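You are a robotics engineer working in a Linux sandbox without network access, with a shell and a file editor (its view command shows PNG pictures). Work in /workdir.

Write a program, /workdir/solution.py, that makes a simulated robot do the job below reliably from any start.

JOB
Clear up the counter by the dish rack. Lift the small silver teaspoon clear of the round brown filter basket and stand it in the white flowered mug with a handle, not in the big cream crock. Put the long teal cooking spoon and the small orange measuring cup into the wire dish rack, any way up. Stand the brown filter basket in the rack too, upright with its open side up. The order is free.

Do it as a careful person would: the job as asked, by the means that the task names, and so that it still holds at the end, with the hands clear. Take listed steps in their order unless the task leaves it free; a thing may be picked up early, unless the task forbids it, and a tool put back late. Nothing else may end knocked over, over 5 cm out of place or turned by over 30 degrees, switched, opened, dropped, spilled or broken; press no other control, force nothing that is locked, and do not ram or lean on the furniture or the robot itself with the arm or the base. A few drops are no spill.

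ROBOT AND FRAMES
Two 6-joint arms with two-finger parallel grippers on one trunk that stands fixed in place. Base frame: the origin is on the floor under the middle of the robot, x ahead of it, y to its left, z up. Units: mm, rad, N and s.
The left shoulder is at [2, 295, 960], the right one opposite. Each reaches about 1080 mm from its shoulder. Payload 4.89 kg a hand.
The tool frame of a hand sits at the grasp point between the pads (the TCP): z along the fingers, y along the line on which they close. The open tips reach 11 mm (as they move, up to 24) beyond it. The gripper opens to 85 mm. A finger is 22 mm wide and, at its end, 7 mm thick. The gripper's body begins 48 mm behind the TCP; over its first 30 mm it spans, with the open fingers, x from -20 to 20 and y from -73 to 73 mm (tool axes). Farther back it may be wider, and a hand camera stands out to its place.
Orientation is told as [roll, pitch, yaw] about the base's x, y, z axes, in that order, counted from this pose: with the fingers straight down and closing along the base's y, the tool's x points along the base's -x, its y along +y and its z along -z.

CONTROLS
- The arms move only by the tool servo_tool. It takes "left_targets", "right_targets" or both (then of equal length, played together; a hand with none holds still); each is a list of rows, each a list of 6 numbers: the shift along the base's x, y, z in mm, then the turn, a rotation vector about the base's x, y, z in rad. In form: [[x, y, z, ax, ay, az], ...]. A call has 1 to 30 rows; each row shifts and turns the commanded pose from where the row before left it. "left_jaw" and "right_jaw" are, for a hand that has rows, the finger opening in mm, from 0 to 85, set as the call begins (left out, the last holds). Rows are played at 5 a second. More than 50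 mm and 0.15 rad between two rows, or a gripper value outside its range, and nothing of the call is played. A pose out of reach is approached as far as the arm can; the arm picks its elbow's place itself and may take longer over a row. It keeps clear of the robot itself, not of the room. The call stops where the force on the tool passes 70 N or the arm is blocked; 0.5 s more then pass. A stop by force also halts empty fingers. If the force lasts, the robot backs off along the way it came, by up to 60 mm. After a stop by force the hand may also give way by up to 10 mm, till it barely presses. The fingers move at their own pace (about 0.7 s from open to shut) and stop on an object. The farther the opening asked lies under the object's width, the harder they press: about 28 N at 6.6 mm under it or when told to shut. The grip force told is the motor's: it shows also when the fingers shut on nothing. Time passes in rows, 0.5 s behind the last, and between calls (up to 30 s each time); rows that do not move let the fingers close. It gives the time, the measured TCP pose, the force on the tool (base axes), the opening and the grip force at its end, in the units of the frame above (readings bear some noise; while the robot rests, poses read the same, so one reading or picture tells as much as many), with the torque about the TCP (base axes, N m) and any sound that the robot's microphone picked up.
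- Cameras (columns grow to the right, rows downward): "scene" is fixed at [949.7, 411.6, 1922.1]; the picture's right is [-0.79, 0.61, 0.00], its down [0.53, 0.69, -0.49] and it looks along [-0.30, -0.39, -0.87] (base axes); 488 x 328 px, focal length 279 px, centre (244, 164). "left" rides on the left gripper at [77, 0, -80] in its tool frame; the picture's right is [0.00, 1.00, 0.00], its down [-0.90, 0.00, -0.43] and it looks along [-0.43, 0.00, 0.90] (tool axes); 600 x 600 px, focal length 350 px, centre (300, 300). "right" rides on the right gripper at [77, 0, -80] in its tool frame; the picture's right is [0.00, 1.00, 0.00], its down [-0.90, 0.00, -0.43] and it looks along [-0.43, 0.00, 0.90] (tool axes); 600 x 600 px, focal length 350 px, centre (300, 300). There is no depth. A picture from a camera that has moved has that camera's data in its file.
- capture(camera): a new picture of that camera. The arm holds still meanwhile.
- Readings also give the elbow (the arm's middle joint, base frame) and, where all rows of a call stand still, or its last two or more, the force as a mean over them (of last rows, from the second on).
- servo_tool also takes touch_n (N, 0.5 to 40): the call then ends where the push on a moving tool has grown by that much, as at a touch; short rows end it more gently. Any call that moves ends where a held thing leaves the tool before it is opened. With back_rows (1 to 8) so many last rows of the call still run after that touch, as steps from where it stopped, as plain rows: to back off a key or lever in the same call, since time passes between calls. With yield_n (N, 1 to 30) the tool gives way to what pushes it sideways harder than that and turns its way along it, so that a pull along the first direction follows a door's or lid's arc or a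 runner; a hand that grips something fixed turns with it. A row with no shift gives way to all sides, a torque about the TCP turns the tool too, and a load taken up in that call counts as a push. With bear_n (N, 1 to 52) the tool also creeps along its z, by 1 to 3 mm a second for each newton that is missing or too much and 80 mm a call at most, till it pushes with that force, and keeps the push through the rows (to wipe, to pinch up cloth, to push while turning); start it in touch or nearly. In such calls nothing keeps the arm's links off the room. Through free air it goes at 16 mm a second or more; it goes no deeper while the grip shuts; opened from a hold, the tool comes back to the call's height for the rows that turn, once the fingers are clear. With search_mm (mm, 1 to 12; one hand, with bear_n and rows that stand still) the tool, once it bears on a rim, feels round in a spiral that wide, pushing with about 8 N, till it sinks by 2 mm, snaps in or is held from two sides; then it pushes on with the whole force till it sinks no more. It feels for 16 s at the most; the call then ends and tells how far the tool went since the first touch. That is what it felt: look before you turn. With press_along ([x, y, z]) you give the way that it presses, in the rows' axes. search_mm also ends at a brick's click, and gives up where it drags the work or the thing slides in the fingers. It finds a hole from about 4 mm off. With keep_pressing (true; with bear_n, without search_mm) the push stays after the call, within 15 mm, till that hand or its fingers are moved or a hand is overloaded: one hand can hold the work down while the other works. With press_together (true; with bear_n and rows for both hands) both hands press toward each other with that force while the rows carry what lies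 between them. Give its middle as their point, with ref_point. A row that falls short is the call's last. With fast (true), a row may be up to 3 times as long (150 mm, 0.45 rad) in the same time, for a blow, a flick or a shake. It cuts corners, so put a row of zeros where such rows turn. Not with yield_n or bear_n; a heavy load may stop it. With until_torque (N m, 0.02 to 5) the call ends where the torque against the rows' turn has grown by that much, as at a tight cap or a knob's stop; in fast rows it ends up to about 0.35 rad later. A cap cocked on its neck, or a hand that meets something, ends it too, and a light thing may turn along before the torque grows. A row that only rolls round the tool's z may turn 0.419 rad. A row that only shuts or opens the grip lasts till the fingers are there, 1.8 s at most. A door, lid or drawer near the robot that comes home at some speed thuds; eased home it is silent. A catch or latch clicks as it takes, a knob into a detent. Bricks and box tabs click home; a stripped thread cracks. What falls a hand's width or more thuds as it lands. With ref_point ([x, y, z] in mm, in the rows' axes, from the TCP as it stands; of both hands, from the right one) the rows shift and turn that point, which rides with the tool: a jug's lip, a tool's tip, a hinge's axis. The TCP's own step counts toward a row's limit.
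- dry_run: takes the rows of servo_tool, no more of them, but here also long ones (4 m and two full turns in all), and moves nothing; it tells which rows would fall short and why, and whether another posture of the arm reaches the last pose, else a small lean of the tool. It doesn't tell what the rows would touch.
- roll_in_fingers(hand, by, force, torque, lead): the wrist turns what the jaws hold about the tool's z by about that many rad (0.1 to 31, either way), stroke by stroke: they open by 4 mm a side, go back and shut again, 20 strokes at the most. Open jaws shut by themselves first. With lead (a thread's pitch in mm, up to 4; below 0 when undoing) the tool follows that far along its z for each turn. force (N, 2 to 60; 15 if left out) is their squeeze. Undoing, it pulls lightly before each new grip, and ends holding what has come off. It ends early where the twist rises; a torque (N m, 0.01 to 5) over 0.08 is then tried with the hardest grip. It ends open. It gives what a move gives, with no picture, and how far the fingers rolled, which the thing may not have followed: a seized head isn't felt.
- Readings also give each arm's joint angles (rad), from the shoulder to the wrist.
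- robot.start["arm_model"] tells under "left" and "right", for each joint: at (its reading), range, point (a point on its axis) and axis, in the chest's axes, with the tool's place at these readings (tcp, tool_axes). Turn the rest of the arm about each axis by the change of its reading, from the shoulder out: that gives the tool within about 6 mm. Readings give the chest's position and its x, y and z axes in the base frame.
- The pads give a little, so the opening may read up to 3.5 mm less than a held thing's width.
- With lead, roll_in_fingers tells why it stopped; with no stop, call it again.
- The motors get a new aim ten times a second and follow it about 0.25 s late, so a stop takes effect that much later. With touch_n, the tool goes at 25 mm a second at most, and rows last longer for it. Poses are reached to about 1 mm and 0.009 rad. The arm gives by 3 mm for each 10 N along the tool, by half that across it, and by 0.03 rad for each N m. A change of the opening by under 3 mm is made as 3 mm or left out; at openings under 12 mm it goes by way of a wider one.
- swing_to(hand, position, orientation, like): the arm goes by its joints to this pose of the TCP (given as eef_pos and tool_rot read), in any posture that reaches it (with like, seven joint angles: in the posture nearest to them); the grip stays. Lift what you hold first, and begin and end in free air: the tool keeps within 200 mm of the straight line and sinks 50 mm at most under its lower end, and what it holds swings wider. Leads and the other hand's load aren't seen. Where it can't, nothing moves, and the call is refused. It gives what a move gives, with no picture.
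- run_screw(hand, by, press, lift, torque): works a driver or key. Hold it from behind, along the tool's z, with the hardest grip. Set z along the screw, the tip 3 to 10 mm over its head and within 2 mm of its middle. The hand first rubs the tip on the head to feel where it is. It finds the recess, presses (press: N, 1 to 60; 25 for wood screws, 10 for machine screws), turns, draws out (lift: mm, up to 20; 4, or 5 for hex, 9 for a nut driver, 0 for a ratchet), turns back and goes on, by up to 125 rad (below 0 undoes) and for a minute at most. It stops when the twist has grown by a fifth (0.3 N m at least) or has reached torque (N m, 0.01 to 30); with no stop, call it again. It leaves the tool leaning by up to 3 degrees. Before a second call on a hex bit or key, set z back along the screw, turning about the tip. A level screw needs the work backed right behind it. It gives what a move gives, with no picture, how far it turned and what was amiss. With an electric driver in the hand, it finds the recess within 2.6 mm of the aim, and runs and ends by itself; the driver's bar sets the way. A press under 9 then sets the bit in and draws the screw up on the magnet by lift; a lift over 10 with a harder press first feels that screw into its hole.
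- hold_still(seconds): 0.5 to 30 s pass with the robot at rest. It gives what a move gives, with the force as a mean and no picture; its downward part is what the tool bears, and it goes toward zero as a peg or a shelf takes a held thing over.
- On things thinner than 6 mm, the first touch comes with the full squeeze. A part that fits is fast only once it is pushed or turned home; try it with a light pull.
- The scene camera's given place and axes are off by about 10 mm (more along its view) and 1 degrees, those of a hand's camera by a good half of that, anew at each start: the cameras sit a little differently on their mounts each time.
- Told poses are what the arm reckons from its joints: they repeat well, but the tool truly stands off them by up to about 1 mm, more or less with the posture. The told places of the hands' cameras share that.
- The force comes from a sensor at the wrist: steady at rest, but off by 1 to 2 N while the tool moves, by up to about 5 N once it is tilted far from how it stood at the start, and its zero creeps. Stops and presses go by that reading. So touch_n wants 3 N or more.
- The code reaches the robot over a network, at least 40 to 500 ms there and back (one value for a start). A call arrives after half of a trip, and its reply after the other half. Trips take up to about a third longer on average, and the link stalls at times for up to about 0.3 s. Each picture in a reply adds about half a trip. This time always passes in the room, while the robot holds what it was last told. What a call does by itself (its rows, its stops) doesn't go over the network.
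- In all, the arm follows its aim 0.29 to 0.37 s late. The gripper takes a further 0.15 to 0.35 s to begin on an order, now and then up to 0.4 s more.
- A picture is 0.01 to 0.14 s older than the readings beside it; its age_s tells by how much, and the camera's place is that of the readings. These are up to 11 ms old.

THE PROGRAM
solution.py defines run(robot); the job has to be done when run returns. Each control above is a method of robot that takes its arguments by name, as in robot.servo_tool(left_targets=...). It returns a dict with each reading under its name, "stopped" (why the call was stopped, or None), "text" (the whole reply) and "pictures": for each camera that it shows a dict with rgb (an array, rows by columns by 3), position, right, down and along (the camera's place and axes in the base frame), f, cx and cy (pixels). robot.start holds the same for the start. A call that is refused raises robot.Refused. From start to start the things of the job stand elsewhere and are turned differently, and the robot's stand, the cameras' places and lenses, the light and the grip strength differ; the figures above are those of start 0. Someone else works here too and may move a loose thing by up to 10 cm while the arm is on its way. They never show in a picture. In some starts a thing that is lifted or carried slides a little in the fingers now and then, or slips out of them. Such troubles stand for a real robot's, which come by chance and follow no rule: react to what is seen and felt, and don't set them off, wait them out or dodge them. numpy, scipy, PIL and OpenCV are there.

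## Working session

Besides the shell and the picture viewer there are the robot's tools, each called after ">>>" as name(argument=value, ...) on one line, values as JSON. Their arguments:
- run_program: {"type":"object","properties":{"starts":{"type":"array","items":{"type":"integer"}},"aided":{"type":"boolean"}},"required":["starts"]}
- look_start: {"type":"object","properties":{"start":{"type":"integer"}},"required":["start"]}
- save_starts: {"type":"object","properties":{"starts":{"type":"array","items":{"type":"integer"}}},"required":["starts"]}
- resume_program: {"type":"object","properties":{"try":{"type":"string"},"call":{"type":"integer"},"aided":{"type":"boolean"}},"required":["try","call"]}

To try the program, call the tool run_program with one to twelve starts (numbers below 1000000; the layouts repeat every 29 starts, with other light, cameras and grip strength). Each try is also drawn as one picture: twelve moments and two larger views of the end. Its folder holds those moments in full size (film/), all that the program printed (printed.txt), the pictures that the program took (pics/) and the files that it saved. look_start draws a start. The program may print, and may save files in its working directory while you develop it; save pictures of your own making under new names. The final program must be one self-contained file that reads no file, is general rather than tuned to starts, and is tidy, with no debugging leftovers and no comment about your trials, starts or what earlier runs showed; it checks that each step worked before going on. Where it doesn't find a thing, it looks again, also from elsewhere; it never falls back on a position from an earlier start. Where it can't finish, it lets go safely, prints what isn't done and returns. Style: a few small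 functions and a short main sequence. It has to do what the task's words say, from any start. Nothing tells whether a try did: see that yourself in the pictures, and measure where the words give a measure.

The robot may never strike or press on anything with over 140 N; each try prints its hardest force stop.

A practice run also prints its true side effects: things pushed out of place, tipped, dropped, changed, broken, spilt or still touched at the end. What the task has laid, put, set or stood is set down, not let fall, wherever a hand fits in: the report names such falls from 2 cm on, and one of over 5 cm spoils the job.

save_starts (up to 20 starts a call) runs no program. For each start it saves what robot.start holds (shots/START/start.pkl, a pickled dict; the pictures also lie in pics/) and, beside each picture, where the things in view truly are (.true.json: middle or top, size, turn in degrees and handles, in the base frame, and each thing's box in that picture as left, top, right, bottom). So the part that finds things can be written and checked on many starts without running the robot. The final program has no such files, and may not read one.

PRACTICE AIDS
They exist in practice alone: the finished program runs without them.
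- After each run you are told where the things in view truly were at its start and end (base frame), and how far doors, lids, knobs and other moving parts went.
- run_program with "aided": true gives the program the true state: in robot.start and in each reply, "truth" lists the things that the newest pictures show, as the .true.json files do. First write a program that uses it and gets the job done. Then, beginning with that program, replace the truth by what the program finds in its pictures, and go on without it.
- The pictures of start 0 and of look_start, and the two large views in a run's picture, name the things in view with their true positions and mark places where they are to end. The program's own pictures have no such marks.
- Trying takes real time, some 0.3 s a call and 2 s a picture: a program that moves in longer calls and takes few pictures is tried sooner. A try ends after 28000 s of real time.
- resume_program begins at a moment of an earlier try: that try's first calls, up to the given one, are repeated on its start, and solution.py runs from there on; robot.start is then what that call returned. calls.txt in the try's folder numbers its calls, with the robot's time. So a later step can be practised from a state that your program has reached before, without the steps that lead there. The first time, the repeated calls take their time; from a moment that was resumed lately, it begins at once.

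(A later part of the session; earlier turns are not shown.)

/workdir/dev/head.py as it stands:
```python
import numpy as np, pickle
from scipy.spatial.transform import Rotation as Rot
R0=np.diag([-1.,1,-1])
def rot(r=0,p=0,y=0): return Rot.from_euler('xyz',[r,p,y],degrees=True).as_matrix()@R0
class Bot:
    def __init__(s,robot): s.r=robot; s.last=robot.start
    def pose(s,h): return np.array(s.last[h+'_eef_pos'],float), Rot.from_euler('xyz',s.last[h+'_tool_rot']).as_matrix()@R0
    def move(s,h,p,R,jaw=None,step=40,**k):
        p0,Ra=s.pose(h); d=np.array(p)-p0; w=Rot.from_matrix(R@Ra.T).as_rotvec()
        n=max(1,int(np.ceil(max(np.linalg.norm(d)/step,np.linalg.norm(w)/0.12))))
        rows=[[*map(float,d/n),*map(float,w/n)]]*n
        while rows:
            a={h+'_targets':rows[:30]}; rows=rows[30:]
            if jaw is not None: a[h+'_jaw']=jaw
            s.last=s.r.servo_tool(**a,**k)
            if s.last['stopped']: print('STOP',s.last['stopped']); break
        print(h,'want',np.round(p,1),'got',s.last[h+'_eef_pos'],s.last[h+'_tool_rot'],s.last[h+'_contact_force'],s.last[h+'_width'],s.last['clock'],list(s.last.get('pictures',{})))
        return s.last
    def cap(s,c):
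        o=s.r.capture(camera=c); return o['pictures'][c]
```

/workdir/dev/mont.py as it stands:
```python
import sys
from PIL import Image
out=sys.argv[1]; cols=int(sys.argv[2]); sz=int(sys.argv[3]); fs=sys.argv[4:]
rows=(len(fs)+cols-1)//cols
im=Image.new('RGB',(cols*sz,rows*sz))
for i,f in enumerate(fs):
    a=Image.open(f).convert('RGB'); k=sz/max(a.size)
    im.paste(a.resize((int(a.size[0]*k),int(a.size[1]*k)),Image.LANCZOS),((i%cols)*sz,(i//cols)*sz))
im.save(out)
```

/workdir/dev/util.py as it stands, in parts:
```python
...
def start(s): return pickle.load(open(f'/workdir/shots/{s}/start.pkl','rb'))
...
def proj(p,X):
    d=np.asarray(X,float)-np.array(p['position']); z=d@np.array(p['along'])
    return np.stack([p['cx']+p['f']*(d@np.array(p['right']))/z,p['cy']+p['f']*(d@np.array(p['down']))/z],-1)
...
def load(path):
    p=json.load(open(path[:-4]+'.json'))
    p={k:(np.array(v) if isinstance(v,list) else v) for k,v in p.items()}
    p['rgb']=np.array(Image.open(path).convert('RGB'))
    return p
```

View /tmp/a.png

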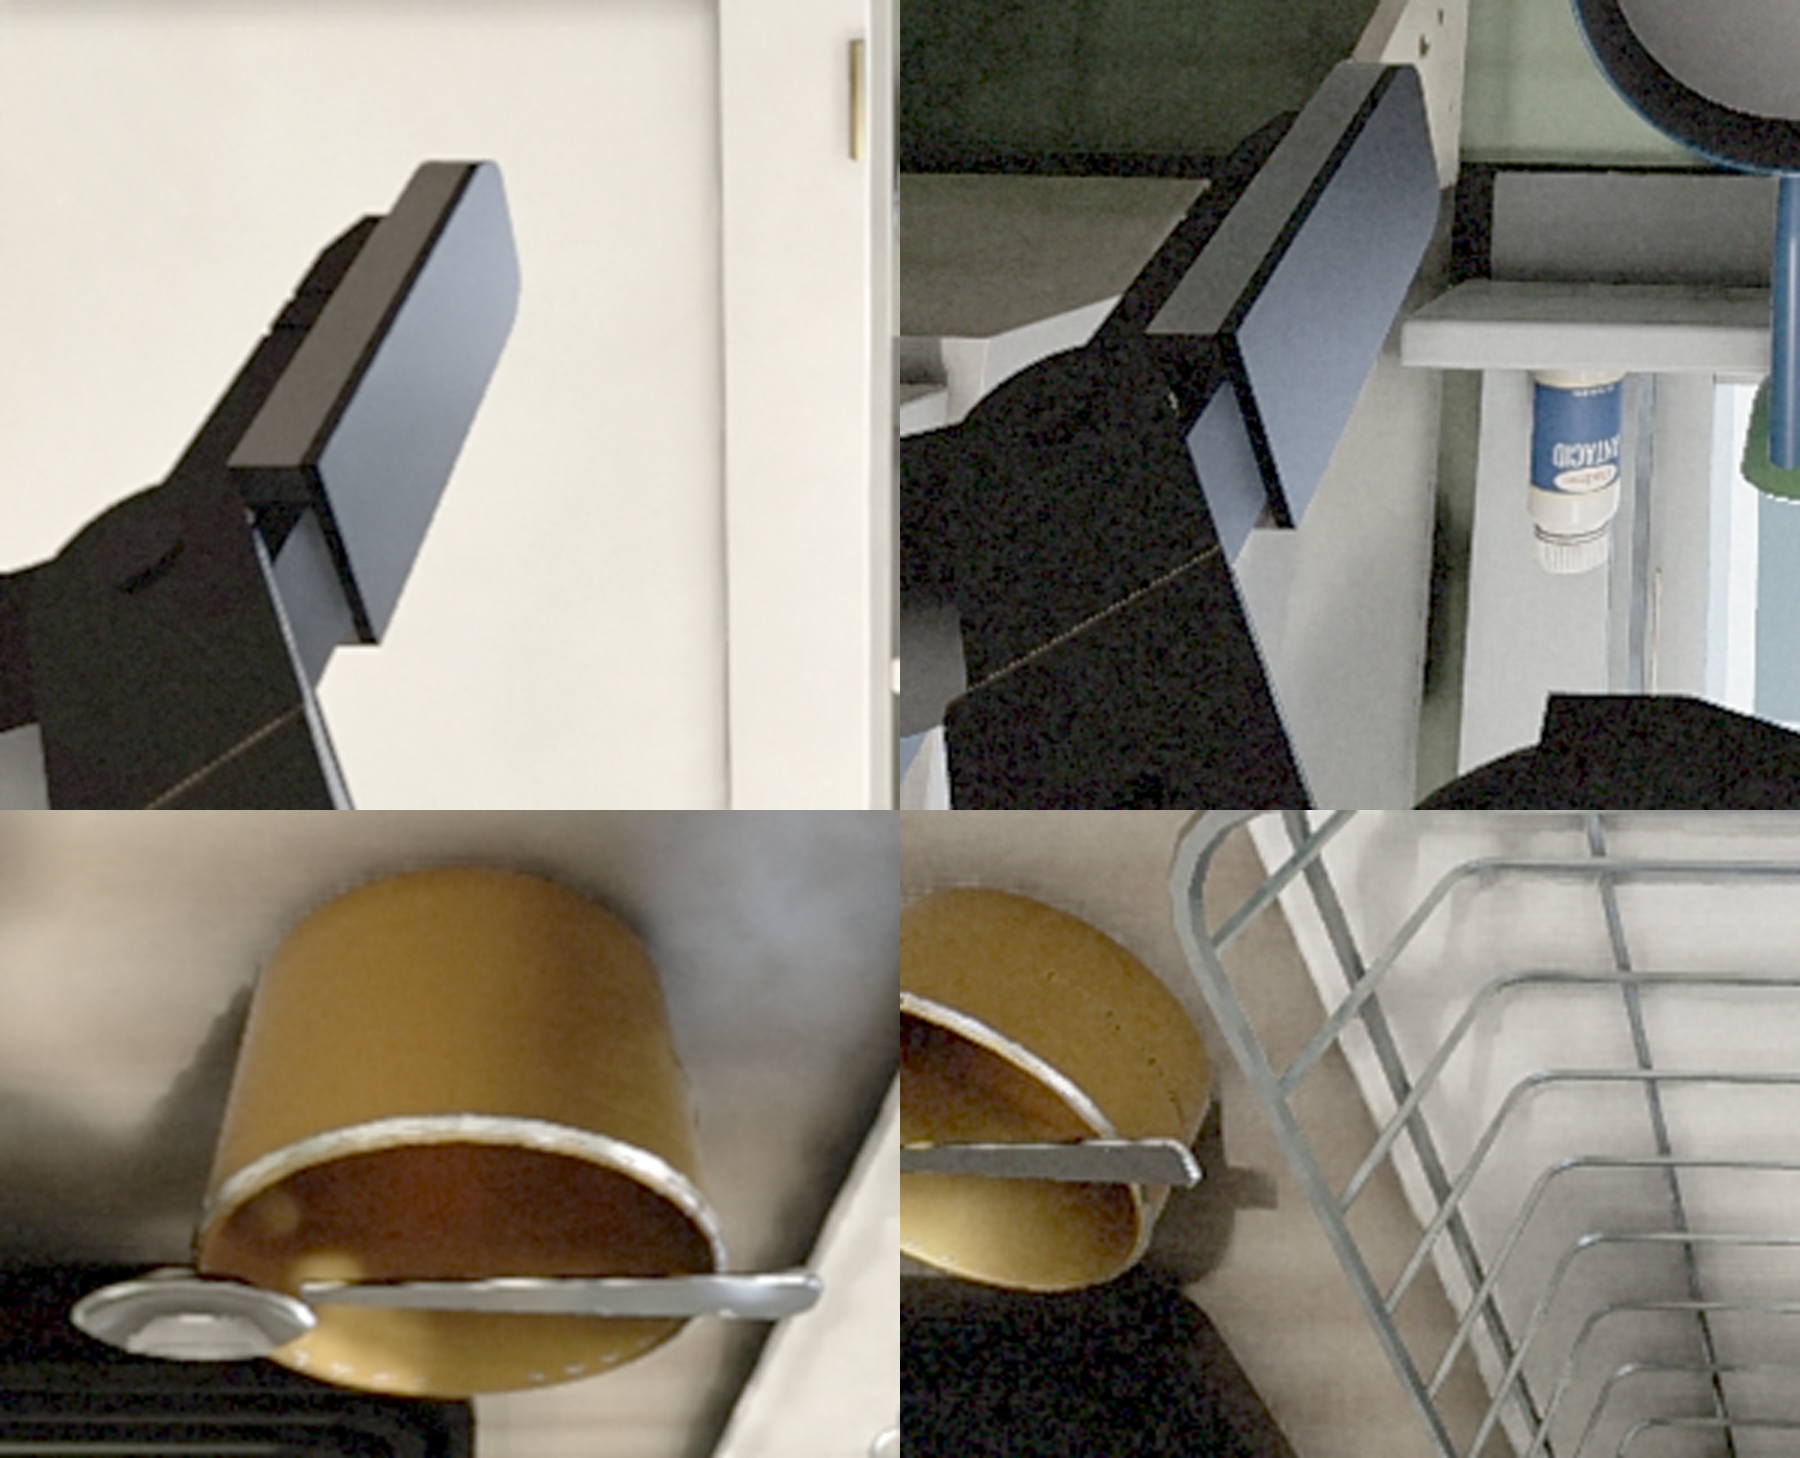

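```bash
cd /workdir; cat dev/head.py > solution.py; cat >> solution.py <<'E'
def run(robot):
    b=Bot(robot)
    T={}
    for t in robot.start['truth']: T[t['name']]=t
    o=np.array(T['dish rack']['top'])-np.array([905,135,911.])
    print('off',o)
    for p,r in [([560,-280,1250],(0,-15,0)),([560,-280,1250],(0,20,0)),([560,-280,1250],(0,0,70)),([560,-280,1250],(0,0,-70)),([560,-350,1200],(25,-10,0)),([560,-200,1200],(-25,-10,0))]:
        b.move('right',p,rot(*r)); b.cap('right')
    for p,r in [([720,-280,1220],(0,-5,0)),([760,-140,1100],(0,-15,0)),([780,-100,1080],(-15,-15,60)),([820,-140,1010],(0,-60,0))]:
        b.move('right',np.array(p)+o,rot(*r)); b.cap('right')
    b.move('right',[500,-350,1200],rot(0,-20,0))
    for p,r in [([560,200,1250],(0,-15,0)),([560,200,1250],(0,20,0)),([560,200,1250],(0,0,70)),([560,200,1250],(0,0,-70)),([560,150,1200],(25,-10,0)),([560,280,1200],(-25,-10,0))]:
        b.move('left',p,rot(*r)); b.cap('left')
    for p,r in [([780,135,1230],(0,-12,0)),([720,135,1080],(0,0,0)),([695,135,1050],(0,0,-90))]:
        b.move('left',np.array(p)+o,rot(*r)); b.cap('left')
    b.cap('scene')
E
```

```text
(no output)
```

>>> run_program(starts=[0,4,8,9], aided=true)

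```text
start 0: the program ran to its end; ended at 58 s after 40 calls; force stops 0; side effects: none; picture: runs/004_start0/film.png
truly, at the start (base frame, mm): teaspoon middle [860.0, -141.0, 969.0], turned 180.0 degrees; mug middle [795.0, -367.0, 948.0], turned 134.0 degrees; cooking spoon middle [695.0, 97.0, 911.0], turned -177.0 degrees; dish rack top [905.0, 135.0, 911.0], turned 180.0 degrees; coffee filter basket middle [860.0, -140.0, 933.0], turned 180.0 degrees; quarter cup measure middle [659.0, -188.0, 918.0], turned 90.0 degrees
truly, at the end (base frame, mm): teaspoon middle [860.0, -141.0, 969.0], turned 180.0 degrees; mug middle [795.0, -367.0, 948.0], turned 134.0 degrees; cooking spoon middle [695.0, 97.0, 911.0], turned -177.0 degrees; dish rack top [905.0, 135.0, 911.0], turned 180.0 degrees; coffee filter basket middle [860.0, -140.0, 933.0], turned 180.0 degrees; quarter cup measure middle [659.0, -188.0, 918.0], turned 90.0 degrees; drain board middle [915.0, 135.0, 908.0], turned 180.0 degrees; dish rack middle [945.0, 135.0, 962.0], turned 180.0 degrees; peppercorns jar middle [665.0, -620.0, 943.0], turned -150.0 degrees; frying pan middle [1139.0, 135.0, 1095.0], turned 0.0 degrees
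truly, parts that move: glass cupboard left door turns from 0 (shut) to 95 (open) degrees: 0 at the start, 0 to 0 on the way, 0 at the end; towel drawer slides from 0 (shut) to 402 (open) mm: -0 at the start, -0 to -0 on the way, -0 at the end
off [0. 0. 0.]
right want [ 560 -280 1250] got [559.7, -281.1, 1250.1] [0.002, -0.257, 0.002] [-1.0, -0.2, 1.6] 85.0 2.1 []
right want [ 560 -280 1250] got [559.3, -278.9, 1249.9] [-0.005, 0.344, -0.002] [0.1, 0.0, -0.2] 85.0 4.3 []
right want [ 560 -280 1250] got [560.8, -279.9, 1249.7] [0.005, -0.002, 1.223] [-0.7, 0.0, 0.8] 85.0 7.4 []
right want [ 560 -280 1250] got [561.2, -280.1, 1249.4] [-0.005, 0.003, -1.227] [0.1, -0.1, 0.3] 85.0 12.6 []
right want [ 560 -350 1200] got [559.6, -349.2, 1200.3] [0.438, -0.181, 0.002] [-0.5, -0.8, 3.2] 85.0 15.9 []
right want [ 560 -200 1200] got [560.3, -200.3, 1200.5] [-0.438, -0.176, -0.005] [-0.2, 0.4, -1.1] 85.0 18.4 []
right want [ 720. -280. 1220.] got [719.8, -280.8, 1219.9] [0.0, -0.082, 0.004] [0.0, -1.0, 0.5] 85.0 20.5 []
right want [ 760. -140. 1100.] got [759.5, -139.6, 1100.0] [-0.004, -0.262, 0.002] [-0.6, -0.5, 1.3] 85.0 22.4 []
right want [ 780. -100. 1080.] got [780.0, -99.8, 1079.6] [-0.26, -0.265, 1.044] [-0.6, -1.0, 1.7] 85.0 25.2 []
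right want [ 820. -140. 1010.] got [819.5, -140.1, 1010.4] [0.007, -1.044, -0.004] [-0.2, -0.1, 4.1] 85.0 28.2 []
right want [ 500 -350 1200] got [500.8, -349.5, 1199.1] [-0.007, -0.358, 0.009] [-0.5, 0.0, 1.5] 85.0 31.3 []
left want [ 560  200 1250] got [559.3, 200.0, 1249.8] [0.002, -0.26, 0.002] [-0.7, 0.0, 0.2] 85.0 33.3 []
left want [ 560  200 1250] got [560.4, 200.4, 1249.3] [-0.002, 0.347, 0.002] [0.6, 0.3, 0.4] 85.0 35.6 []
left want [ 560  200 1250] got [559.5, 200.3, 1250.7] [-0.002, 0.0, 1.22] [0.0, -0.3, 0.3] 85.0 38.8 []
left want [ 560  200 1250] got [560.4, 199.9, 1250.7] [0.002, 0.002, -1.227] [0.0, 0.2, 0.5] 85.0 43.9 []
left want [ 560  150 1200] got [560.3, 149.9, 1200.1] [0.438, -0.178, 0.003] [0.1, 0.8, -0.9] 85.0 47.3 []
left want [ 560  280 1200] got [560.0, 279.8, 1200.7] [-0.438, -0.175, -0.004] [0.3, -0.6, 0.6] 85.0 49.8 []
left want [ 780.  135. 1230.] got [779.8, 135.7, 1230.1] [0.0, -0.206, 0.0] [-0.7, -0.2, -0.1] 85.0 52.2 []
left want [ 720.  135. 1080.] got [719.6, 134.6, 1079.6] [0.003, -0.007, 0.0] [-0.1, 0.0, 0.6] 85.0 54.1 []
left want [ 695.  135. 1050.] got [695.0, 134.4, 1050.4] [-0.002, -0.002, -1.569] [0.6, 0.1, 0.9] 85.0 57.9 []

start 4: the program ran to its end; ended at 66 s after 40 calls; force stops 0; side effects: none; picture: runs/004_start4/film.png
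truly, at the start (base frame, mm): teaspoon middle [860.0, -191.0, 969.0], turned 180.0 degrees; mug middle [745.0, -435.0, 948.0], turned 160.0 degrees; cooking spoon middle [695.0, 47.0, 911.0], turned -177.0 degrees; dish rack top [905.0, 85.0, 911.0], turned 180.0 degrees; coffee filter basket middle [860.0, -190.0, 933.0], turned 180.0 degrees; quarter cup measure middle [656.0, -260.0, 918.0], turned 119.0 degrees
truly, at the end (base frame, mm): teaspoon middle [860.0, -191.0, 969.0], turned 180.0 degrees; mug middle [745.0, -435.0, 948.0], turned 160.0 degrees; cooking spoon middle [695.0, 47.0, 911.0], turned -177.0 degrees; dish rack top [905.0, 85.0, 911.0], turned 180.0 degrees; coffee filter basket middle [860.0, -190.0, 933.0], turned 180.0 degrees; quarter cup measure middle [656.0, -260.0, 918.0], turned 119.0 degrees; drain board middle [915.0, 85.0, 908.0], turned 180.0 degrees; dish rack middle [945.0, 85.0, 962.0], turned 180.0 degrees; frying pan middle [1139.0, 85.0, 1095.0], turned 0.0 degrees; peppercorns jar middle [665.0, -670.0, 943.0], turned -150.0 degrees
truly, parts that move: glass cupboard left door turns from 0 (shut) to 95 (open) degrees: 0 at the start, 0 to 0 on the way, 0 at the end; towel drawer slides from 0 (shut) to 402 (open) mm: -0 at the start, -0 to -0 on the way, -0 at the end
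off [  0. -50.   0.]
right want [ 560 -280 1250] got [560.4, -280.1, 1250.0] [-0.002, -0.26, 0.0] [0.5, -1.2, 0.4] 85.1 1.4 []
right want [ 560 -280 1250] got [558.9, -280.5, 1250.4] [0.001, 0.342, 0.0] [-0.9, 1.3, -0.7] 85.1 4.1 []
right want [ 560 -280 1250] got [560.8, -280.1, 1249.8] [0.003, 0.007, 1.223] [-0.2, -0.6, 0.0] 85.1 7.7 []
right want [ 560 -280 1250] got [560.3, -280.1, 1250.2] [-0.007, 0.001, -1.222] [-0.2, -0.5, -0.2] 85.1 13.3 []
right want [ 560 -350 1200] got [560.7, -349.6, 1199.8] [0.442, -0.179, -0.002] [-2.3, 0.9, -2.6] 85.1 17.1 []
right want [ 560 -200 1200] got [559.5, -199.4, 1199.7] [-0.438, -0.177, 0.0] [3.5, -2.8, 2.7] 85.1 20.1 []
right want [ 720. -330. 1220.] got [719.9, -330.8, 1220.5] [0.004, -0.082, 0.0] [0.2, -0.6, -0.2] 85.1 22.6 []
right want [ 760. -190. 1100.] got [760.9, -190.3, 1099.2] [-0.002, -0.258, -0.002] [0.7, -2.1, 0.3] 85.1 25.0 []
right want [ 780. -150. 1080.] got [779.2, -149.1, 1081.0] [-0.267, -0.264, 1.051] [0.3, -1.8, -0.4] 85.1 28.3 []
right want [ 820. -190. 1010.] got [819.5, -190.6, 1009.5] [0.002, -1.051, 0.005] [2.2, -2.0, 1.1] 85.1 31.6 []
right want [ 500 -350 1200] got [501.3, -349.6, 1199.5] [0.0, -0.349, -0.007] [0.4, -1.3, 0.5] 85.1 35.3 []
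left want [ 560  200 1250] got [560.3, 200.1, 1249.5] [0.0, -0.258, -0.002] [-0.2, 1.1, 0.3] 85.1 37.1 []
left want [ 560  200 1250] got [559.4, 200.0, 1250.8] [0.004, 0.34, 0.002] [-0.7, -0.6, 1.7] 85.1 39.7 []
left want [ 560  200 1250] got [561.0, 200.4, 1249.5] [-0.003, 0.007, 1.225] [-0.3, 0.0, 0.5] 85.1 43.3 []
left want [ 560  200 1250] got [560.9, 200.0, 1249.4] [0.0, -0.001, -1.223] [-0.5, -0.2, 0.1] 85.1 49.0 []
left want [ 560  150 1200] got [560.1, 149.0, 1199.7] [0.44, -0.17, -0.002] [0.6, 0.1, 0.7] 85.1 52.8 []
left want [ 560  280 1200] got [559.4, 280.7, 1200.5] [-0.442, -0.177, 0.0] [-1.7, 0.9, -0.3] 85.1 55.8 []
left want [ 780.   85. 1230.] got [780.4, 84.5, 1228.5] [0.002, -0.21, 0.001] [0.0, 0.1, 0.0] 85.1 58.9 []
left want [ 720.   85. 1080.] got [719.6, 85.1, 1081.8] [0.0, 0.0, 0.001] [-0.6, -0.3, 1.1] 85.1 61.3 []
left want [ 695.   85. 1050.] got [695.1, 85.2, 1049.0] [-0.002, 0.002, -1.567] [0.6, 0.2, 0.8] 85.1 65.5 []

start 8: the program ran to its end; ended at 58 s after 40 calls; force stops 0; side effects: none; picture: runs/004_start8/film.png
truly, at the start (base frame, mm): teaspoon middle [810.0, -141.0, 969.0], turned 180.0 degrees; mug middle [790.0, -328.0, 948.0], turned -54.0 degrees; cooking spoon middle [645.0, 97.0, 911.0], turned -177.0 degrees; dish rack top [855.0, 135.0, 911.0], turned 180.0 degrees; coffee filter basket middle [810.0, -140.0, 933.0], turned 180.0 degrees; quarter cup measure middle [604.0, -165.0, 918.0], turned -161.0 degrees
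truly, at the end (base frame, mm): teaspoon middle [810.0, -141.0, 969.0], turned 180.0 degrees; mug middle [790.0, -328.0, 948.0], turned -54.0 degrees; cooking spoon middle [645.0, 97.0, 911.0], turned -177.0 degrees; dish rack top [855.0, 135.0, 911.0], turned 180.0 degrees; coffee filter basket middle [810.0, -140.0, 933.0], turned 180.0 degrees; quarter cup measure middle [604.0, -165.0, 918.0], turned -161.0 degrees; drain board middle [865.0, 135.0, 908.0], turned 180.0 degrees; dish rack middle [895.0, 135.0, 962.0], turned 180.0 degrees; peppercorns jar middle [615.0, -620.0, 943.0], turned -150.0 degrees; floral utensil crock middle [750.0, -600.0, 975.0], turned -120.0 degrees; glass cupboard left door middle [838.0, -326.0, 1459.0], turned to 0.0 degrees (shut 0.0, open 95.0); frying pan middle [1090.0, 135.0, 1095.0], turned 0.0 degrees; olive oil bottle middle [640.0, -710.0, 1005.0], turned -150.0 degrees
truly, parts that move: glass cupboard left door turns from 0 (shut) to 95 (open) degrees: 0 at the start, 0 to 0 on the way, 0 at the end; towel drawer slides from 0 (shut) to 402 (open) mm: -0 at the start, -0 to -0 on the way, -0 at the end
off [-50.   0.   0.]
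right want [ 560 -280 1250] got [560.3, -280.0, 1250.3] [0.003, -0.257, 0.0] [-0.3, 1.0, 0.0] 85.2 1.6 []
right want [ 560 -280 1250] got [560.1, -279.2, 1250.4] [-0.003, 0.344, 0.002] [-1.4, -1.9, 0.8] 85.2 3.8 []
right want [ 560 -280 1250] got [560.0, -280.9, 1249.8] [0.0, -0.002, 1.218] [-0.7, 1.4, 0.1] 85.2 6.9 []
right want [ 560 -280 1250] got [559.9, -280.9, 1249.9] [0.0, 0.004, -1.222] [-0.8, 0.7, 0.1] 85.2 12.0 []
right want [ 560 -350 1200] got [560.3, -350.4, 1199.6] [0.435, -0.178, -0.003] [0.3, 1.7, -0.2] 85.2 15.3 []
right want [ 560 -200 1200] got [560.0, -199.4, 1200.5] [-0.436, -0.171, 0.007] [-0.2, -0.7, 0.6] 85.2 17.9 []
right want [ 670. -280. 1220.] got [669.8, -280.1, 1220.7] [0.003, -0.086, -0.003] [-1.1, 0.7, -0.1] 85.2 19.6 []
right want [ 710. -140. 1100.] got [709.9, -140.3, 1099.6] [0.0, -0.259, -0.005] [0.6, 0.7, 0.0] 85.2 21.6 []
right want [ 730. -100. 1080.] got [730.0, -99.4, 1079.6] [-0.265, -0.264, 1.054] [0.7, 1.3, -0.2] 85.2 24.3 []
right want [ 770. -140. 1010.] got [769.9, -141.2, 1009.6] [0.007, -1.04, -0.005] [2.9, 3.9, 0.6] 85.2 27.2 []
right want [ 500 -350 1200] got [499.3, -349.7, 1199.4] [0.003, -0.356, 0.002] [0.4, 1.4, 0.2] 85.2 30.0 []
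left want [ 560  200 1250] got [559.5, 200.5, 1250.1] [0.0, -0.262, -0.004] [0.8, -0.7, 0.2] 85.2 32.2 []
left want [ 560  200 1250] got [560.2, 199.7, 1250.9] [0.005, 0.347, 0.002] [-1.4, 1.1, -0.8] 85.2 34.2 []
left want [ 560  200 1250] got [560.4, 199.0, 1249.7] [-0.005, 0.005, 1.225] [0.0, 0.3, 0.1] 85.2 37.3 []
left want [ 560  200 1250] got [560.7, 199.1, 1249.3] [0.002, -0.002, -1.225] [0.5, 0.0, 0.1] 85.2 42.4 []
left want [ 560  150 1200] got [559.9, 150.2, 1200.0] [0.438, -0.176, 0.002] [1.8, -1.5, 2.1] 85.2 45.7 []
left want [ 560  280 1200] got [559.1, 279.5, 1200.1] [-0.435, -0.176, 0.0] [-0.9, 1.2, -1.4] 85.2 48.3 []
left want [ 730.  135. 1230.] got [730.8, 135.8, 1230.0] [-0.002, -0.208, 0.0] [0.7, -0.6, -0.2] 85.2 51.3 []
left want [ 670.  135. 1080.] got [669.2, 134.2, 1079.9] [0.002, 0.0, 0.001] [0.8, 0.4, 0.0] 85.2 54.1 []
left want [ 645.  135. 1050.] got [645.7, 135.6, 1050.4] [-0.007, 0.0, -1.572] [0.5, -0.1, 0.0] 85.2 57.8 []

start 9: the program ran to its end; ended at 72 s after 40 calls; force stops 0; side effects: none; picture: runs/004_start9/film.png
truly, at the start (base frame, mm): teaspoon middle [910.0, -191.0, 969.0], turned 180.0 degrees; mug middle [890.0, -414.0, 948.0], turned 107.0 degrees; cooking spoon middle [745.0, 47.0, 911.0], turned -177.0 degrees; dish rack top [955.0, 85.0, 911.0], turned 180.0 degrees; coffee filter basket middle [910.0, -190.0, 933.0], turned 180.0 degrees; quarter cup measure middle [719.0, -271.0, 918.0], turned 127.0 degrees
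truly, at the end (base frame, mm): teaspoon middle [910.0, -191.0, 969.0], turned 180.0 degrees; mug middle [890.0, -414.0, 948.0], turned 107.0 degrees; cooking spoon middle [745.0, 47.0, 911.0], turned -177.0 degrees; dish rack top [955.0, 85.0, 911.0], turned 180.0 degrees; coffee filter basket middle [910.0, -190.0, 933.0], turned 180.0 degrees; quarter cup measure middle [719.0, -271.0, 918.0], turned 127.0 degrees; drain board middle [965.0, 85.0, 908.0], turned 180.0 degrees; dish rack middle [995.0, 85.0, 962.0], turned 180.0 degrees; frying pan middle [1189.0, 85.0, 1095.0], turned 0.0 degrees
truly, parts that move: glass cupboard left door turns from 0 (shut) to 95 (open) degrees: 0 at the start, 0 to 0 on the way, 0 at the end; towel drawer slides from 0 (shut) to 402 (open) mm: -0 at the start, -0 to -0 on the way, -0 at the end
off [ 50. -50.   0.]
right want [ 560 -280 1250] got [560.3, -280.2, 1249.8] [0.0, -0.254, 0.002] [-0.9, 1.0, 0.2] 85.3 2.3 []
right want [ 560 -280 1250] got [560.2, -279.2, 1250.1] [-0.004, 0.337, 0.002] [0.0, -0.8, -0.1] 85.3 5.2 []
right want [ 560 -280 1250] got [560.2, -280.7, 1249.8] [0.003, 0.002, 1.22] [0.5, 1.0, 0.3] 85.3 8.9 []
right want [ 560 -280 1250] got [560.3, -280.7, 1249.7] [0.0, 0.001, -1.223] [0.1, 0.3, 0.8] 85.3 14.7 []
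right want [ 560 -350 1200] got [560.2, -350.1, 1200.7] [0.435, -0.178, -0.002] [-0.9, 0.2, -0.1] 85.3 18.7 []
right want [ 560 -200 1200] got [560.0, -199.9, 1199.9] [-0.432, -0.171, 0.0] [0.9, -0.1, 0.4] 85.3 21.9 []
right want [ 770. -330. 1220.] got [769.9, -330.1, 1220.5] [-0.007, -0.087, 0.005] [-0.4, 0.3, 0.4] 85.3 24.8 []
right want [ 810. -190. 1100.] got [810.6, -190.1, 1099.4] [0.003, -0.262, -0.002] [0.3, 0.9, 0.1] 85.3 27.4 []
right want [ 830. -150. 1080.] got [830.0, -149.6, 1079.9] [-0.26, -0.262, 1.045] [-0.6, 0.7, 0.3] 85.3 30.8 []
right want [ 870. -190. 1010.] got [869.5, -189.8, 1009.9] [0.007, -1.045, -0.003] [-0.8, 2.8, -0.1] 85.3 34.4 []
right want [ 500 -350 1200] got [500.2, -349.2, 1199.4] [-0.004, -0.351, 0.0] [0.3, 0.7, -0.2] 85.3 38.5 []
left want [ 560  200 1250] got [560.0, 200.6, 1249.4] [0.002, -0.262, -0.004] [0.0, 0.5, -0.3] 85.3 40.8 []
left want [ 560  200 1250] got [559.9, 199.6, 1250.3] [0.002, 0.347, 0.003] [0.1, -0.2, 0.3] 85.3 43.7 []
left want [ 560  200 1250] got [559.9, 199.5, 1250.5] [0.002, 0.004, 1.223] [0.1, 0.2, -0.4] 85.3 47.4 []
left want [ 560  200 1250] got [560.0, 199.4, 1250.5] [-0.003, 0.002, -1.222] [-0.3, 0.2, -0.1] 85.3 53.2 []
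left want [ 560  150 1200] got [559.8, 150.5, 1199.7] [0.436, -0.178, -0.005] [0.2, 0.2, 0.2] 85.3 57.1 []
left want [ 560  280 1200] got [559.7, 279.6, 1200.5] [-0.436, -0.171, 0.001] [-0.3, 0.4, -1.1] 85.3 60.2 []
left want [ 830.   85. 1230.] got [811.7, 98.3, 1227.0] [-0.033, -0.21, 0.002] [-0.6, 0.1, 0.6] 85.3 63.8 []
left want [ 770.   85. 1080.] got [769.7, 84.7, 1080.1] [0.004, 0.004, -0.002] [-0.1, 0.4, 0.6] 85.3 66.3 []
left want [ 745.   85. 1050.] got [744.6, 85.1, 1050.2] [-0.002, 0.0, -1.567] [0.0, 0.0, 0.5] 85.3 70.7 []
```

```bash
cd /workdir; ls runs/004_start0/pics/*.png | xargs -n1 basename | tr '\n' ' '; cat > dev/ba.py <<'E'
import sys,glob,itertools; sys.path.insert(0,'/workdir/dev')
from util import *
import cv2
from scipy.optimize import least_squares
from scipy.spatial.transform import Rotation as Rot
def axes(p): 
    A=np.array([p['right'],p['down'],p['along']]).T
    return Rot.from_matrix(A).as_matrix()
def corr(p,x):
    A=axes(p); q=dict(p); q['position']=p['position']+A@x[:3]
    B=A@Rot.from_rotvec(x[3:6]).as_matrix(); q['right'],q['down'],q['along']=B.T
    if len(x)>6: q['f']=p['f']*(1+x[6])
    return q
def rays(p,uv):
    d=p['along']+np.outer((uv[:,0]-p['cx'])/p['f'],p['right'])+np.outer((uv[:,1]-p['cy'])/p['f'],p['down'])
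    return d/np.linalg.norm(d,axis=1)[:,None]
def ba(pics,usef=False):
    sift=cv2.SIFT_create(contrastThreshold=0.02,enable_precise_upscale=True)
    m=np.full((600,600),255,np.uint8); m[335:,:215]=0; m[335:,390:]=0; m[520:]=0
    F=[sift.detectAndCompute(cv2.cvtColor(p['rgb'],cv2.COLOR_RGB2GRAY),m) for p in pics]
    M=[]
    for i,j in itertools.combinations(range(len(pics)),2):
        mm=cv2.BFMatcher().knnMatch(F[i][1],F[j][1],k=2)
        g=[a for a,b in mm if a.distance<0.7*b.distance]
        if len(g)>10: M.append((i,j,np.array([F[i][0][a.queryIdx].pt for a in g])+.5,np.array([F[j][0][a.trainIdx].pt for a in g])+.5))
    def res(x):
        Q=[corr(p,x) for p in pics]; r=[]
        for i,j,a,b in M:
            da,db=rays(Q[i],a),rays(Q[j],b); t=Q[j]['position']-Q[i]['position']; t/=np.linalg.norm(t)
            na=np.cross(t,da); nb=np.cross(t,db)
            r.append(350*np.sum(na*db,1)/np.sqrt(np.sum(na**2,1)+np.sum(nb**2,1)))
        return np.concatenate(r)
    x=np.zeros(7 if usef else 6); sc=np.array([5,5,5,.01,.01,.01,.01])[:len(x)]
    for fs in (4,1,.4):
        o=least_squares(res,x,loss='cauchy',f_scale=fs,x_scale=sc); x=o.x
    r=res(x)
    return x,len(r),np.median(np.abs(r))
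if __name__=='__main__':
    out={}
    for s in (0,4,8,9):
        for h in ('right','left'):
            pics=[load(f) for f in sorted(glob.glob(f'/workdir/runs/004_start{s}/pics/*_{h}.png'))]
            for uf in (False,True):
                x,n,md=ba(pics,uf); print(s,h,np.round(x[:3],1),np.round(np.degrees(x[3:6]),2),np.round(x[6:],4),n,round(md,2))
                if not uf: out[s,h]=x
    pickle.dump(out,open('/workdir/dev/ba.pkl','wb'))
E
time python3 dev/ba.py
```

```text
000_left.png 000_right.png 000_scene.png 002_right.png 004_right.png 007_right.png 010_right.png 012_right.png 015_right.png 017_right.png 019_right.png 022_right.png 024_right.png 028_left.png 030_left.png 033_left.png 036_left.png 038_left.png 041_left.png 043_left.png 045_left.png 048_left.png 049_scene.png 0 right [-1.9 -3.4  0. ] [ 0.24  0.66 -0.33] [] 5717 0.15
0 right [-1.9 -3.2 -0.7] [ 0.25  0.66 -0.33] [0.0008] 5717 0.15
0 left [-2.9  4.7  2.8] [-0.67 -0.21 -1.19] [] 3033 0.18
0 left [-3.   5.2  0.5] [-0.64 -0.2  -1.19] [0.0025] 3033 0.18
4 right [  2.5  -5.3 -14.7] [-0.28 -0.26  0.05] [] 3149 0.15
4 right [  2.5  -4.7 -16.4] [-0.25 -0.26  0.05] [0.0021] 3149 0.15
4 left [0.9 0.9 9.8] [-0.12  0.23 -0.77] [] 2920 0.16
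4 left [0.9 1.1 8.9] [-0.11  0.24 -0.77] [0.0011] 2920 0.16
8 right [ 4.  -0.2  3.3] [-0.16 -0.35 -0.04] [] 5238 0.16
8 right [4.  0.7 0.7] [-0.12 -0.34 -0.04] [0.0034] 5238 0.16
8 left [ 0.7  1.4 -3.1] [ 0.05 -0.48 -0.35] [] 2487 0.14
8 left [ 0.6  1.5 -3.9] [ 0.06 -0.48 -0.35] [0.0009] 2487 0.14
9 right [  3.3   0.9 -14.3] [ 0.16 -0.03  0.35] [] 3717 0.13
9 right [  3.3   1.  -15.4] [ 0.16 -0.03  0.35] [0.0011] 3717 0.13
9 left [-5.7 -0.5  1.2] [ 0.2  -0.3  -0.01] [] 5905 0.13
9 left [-5.9 -0.3 -1.8] [ 0.22 -0.29 -0.01] [0.0031] 5905 0.13
real	0m45.505s
user	1m13.030s
sys	0m2.052s
```

```bash
cd /workdir; cat > dev/fing.py <<'E'
import sys,glob; sys.path.insert(0,'/workdir/dev')
from ba import *
X=pickle.load(open('/workdir/dev/ba.pkl','rb'))
s_,c_=0.4297,np.sqrt(1-0.4297**2)
nom=dict(position=np.array([77,0,-80.]),right=np.array([0,1.,0]),down=np.array([-c_,0,-s_]),along=np.array([-s_,0,c_]),f=349.9,cx=300,cy=300)
tiles=[]
for (s,h),x in X.items():
    pics=[load(f) for f in sorted(glob.glob(f'/workdir/runs/004_start{s}/pics/*_{h}.png'))]
    m=np.mean([(p['rgb']/255.)**.5 for p in pics],0)
    cam=corr(nom,x)
    # rectify the +x side face (x=11) and inner face (y=-42.5)
    k=8
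    zz,yy=np.meshgrid(np.arange(20,-60,-1/k),np.arange(-65,-25,1/k),indexing='ij')
    t=[]
    for sg in (1,):
        uv=proj(cam,np.stack([np.full_like(zz,11),sg*yy,zz],-1))-.5
        a=cv2.remap(m.astype(np.float32),uv[...,0].astype(np.float32),uv[...,1].astype(np.float32),cv2.INTER_CUBIC)
        zz2,xx=np.meshgrid(np.arange(20,-60,-1/k),np.arange(20,-20,-1/k),indexing='ij')
        uv=proj(cam,np.stack([xx,np.full_like(xx,-42.5*sg),zz2],-1))-.5
        b=cv2.remap(m.astype(np.float32),uv[...,0].astype(np.float32),uv[...,1].astype(np.float32),cv2.INTER_CUBIC)
        a=np.clip(a*400,0,255).astype(np.uint8);b=np.clip(b*400,0,255).astype(np.uint8)
        for z in (11,0,-26.5):
            a[int((20-z)*k),::4]=(255,0,0);b[int((20-z)*k),::4]=(255,0,0)
        for y in (-42.5,-49.5): a[::4,int((y+65)*k)]=(255,0,0)
        for xv in (11,-11): b[::4,int((20-xv)*k)]=(255,0,0)
        t+=[a[:480,60:260],b[:480,30:290]]
    tiles.append(np.hstack(t))
Image.fromarray(np.vstack([np.hstack(tiles[:4]),np.hstack(tiles[4:])])).save('/tmp/a.png')
E
python3 dev/fing.py; python3 -c "
import json,numpy as np
from scipy.spatial.transform import Rotation as Rot
import pickle
r=[]
for s in range(40):
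  d=pickle.load(open(f'/workdir/shots/{s}/start.pkl','rb'))
  for h in ('left','right'):
    R=Rot.from_euler('xyz',d[h+'_tool_rot']).as_matrix()@np.diag([-1,1,-1]);p=d['pictures'][h]
    r.append([*(R.T@(p['position']-np.array(d[h+'_eef_pos']))),*(R.T@p['along']),*(R.T@p['right'])])
print(np.mean(r,0).round(4),np.std(r,0).round(4))
"
```

```text
[ 7.68710e+01 -6.88000e-02 -7.97678e+01 -4.30500e-01 -2.00000e-04
  9.02600e-01  1.00000e-04  1.00000e+00  3.00000e-04] [7.040e-01 7.422e-01 4.938e-01 8.000e-04 9.000e-04 4.000e-04 1.100e-03
 0.000e+00 9.000e-04]
```

View /tmp/a.png

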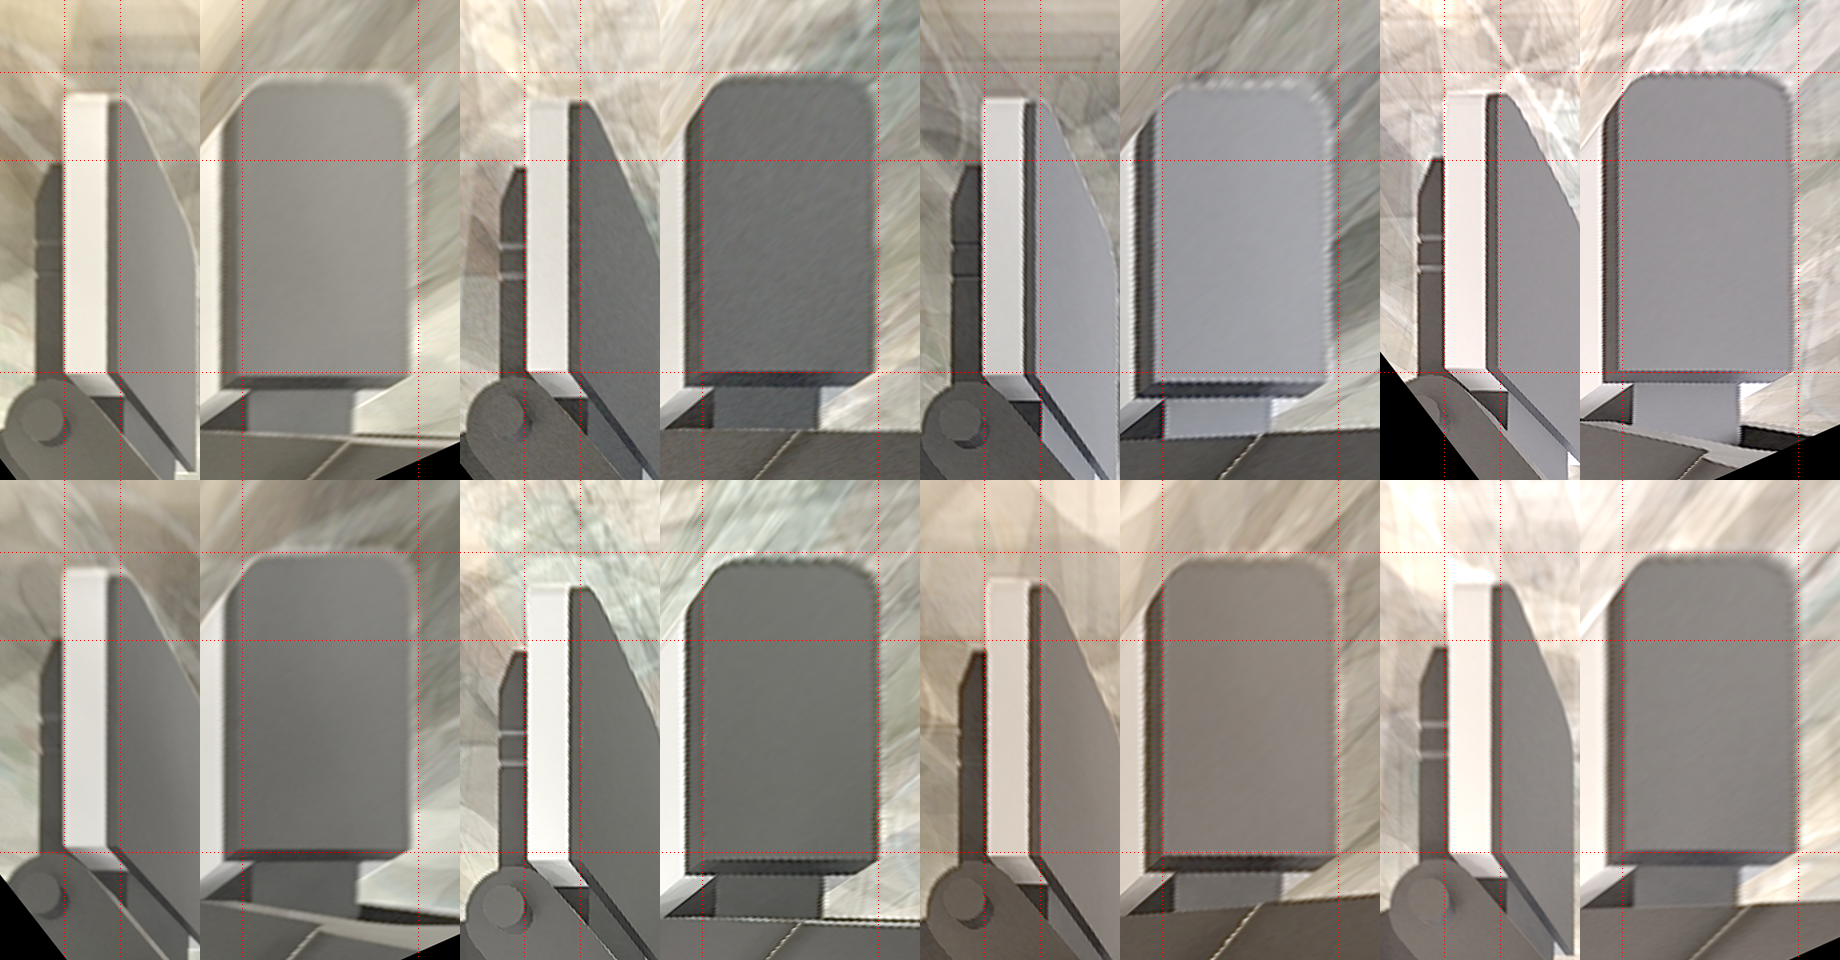

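```bash
cd /workdir; P=runs/004_start0/pics; python3 dev/mont.py /tmp/a.png 3 600 $P/017_right.png $P/019_right.png $P/022_right.png $P/043_left.png $P/045_left.png $P/048_left.png $P/024_right.png $P/028_left.png $P/002_right.png
```

```text
(no output)
```

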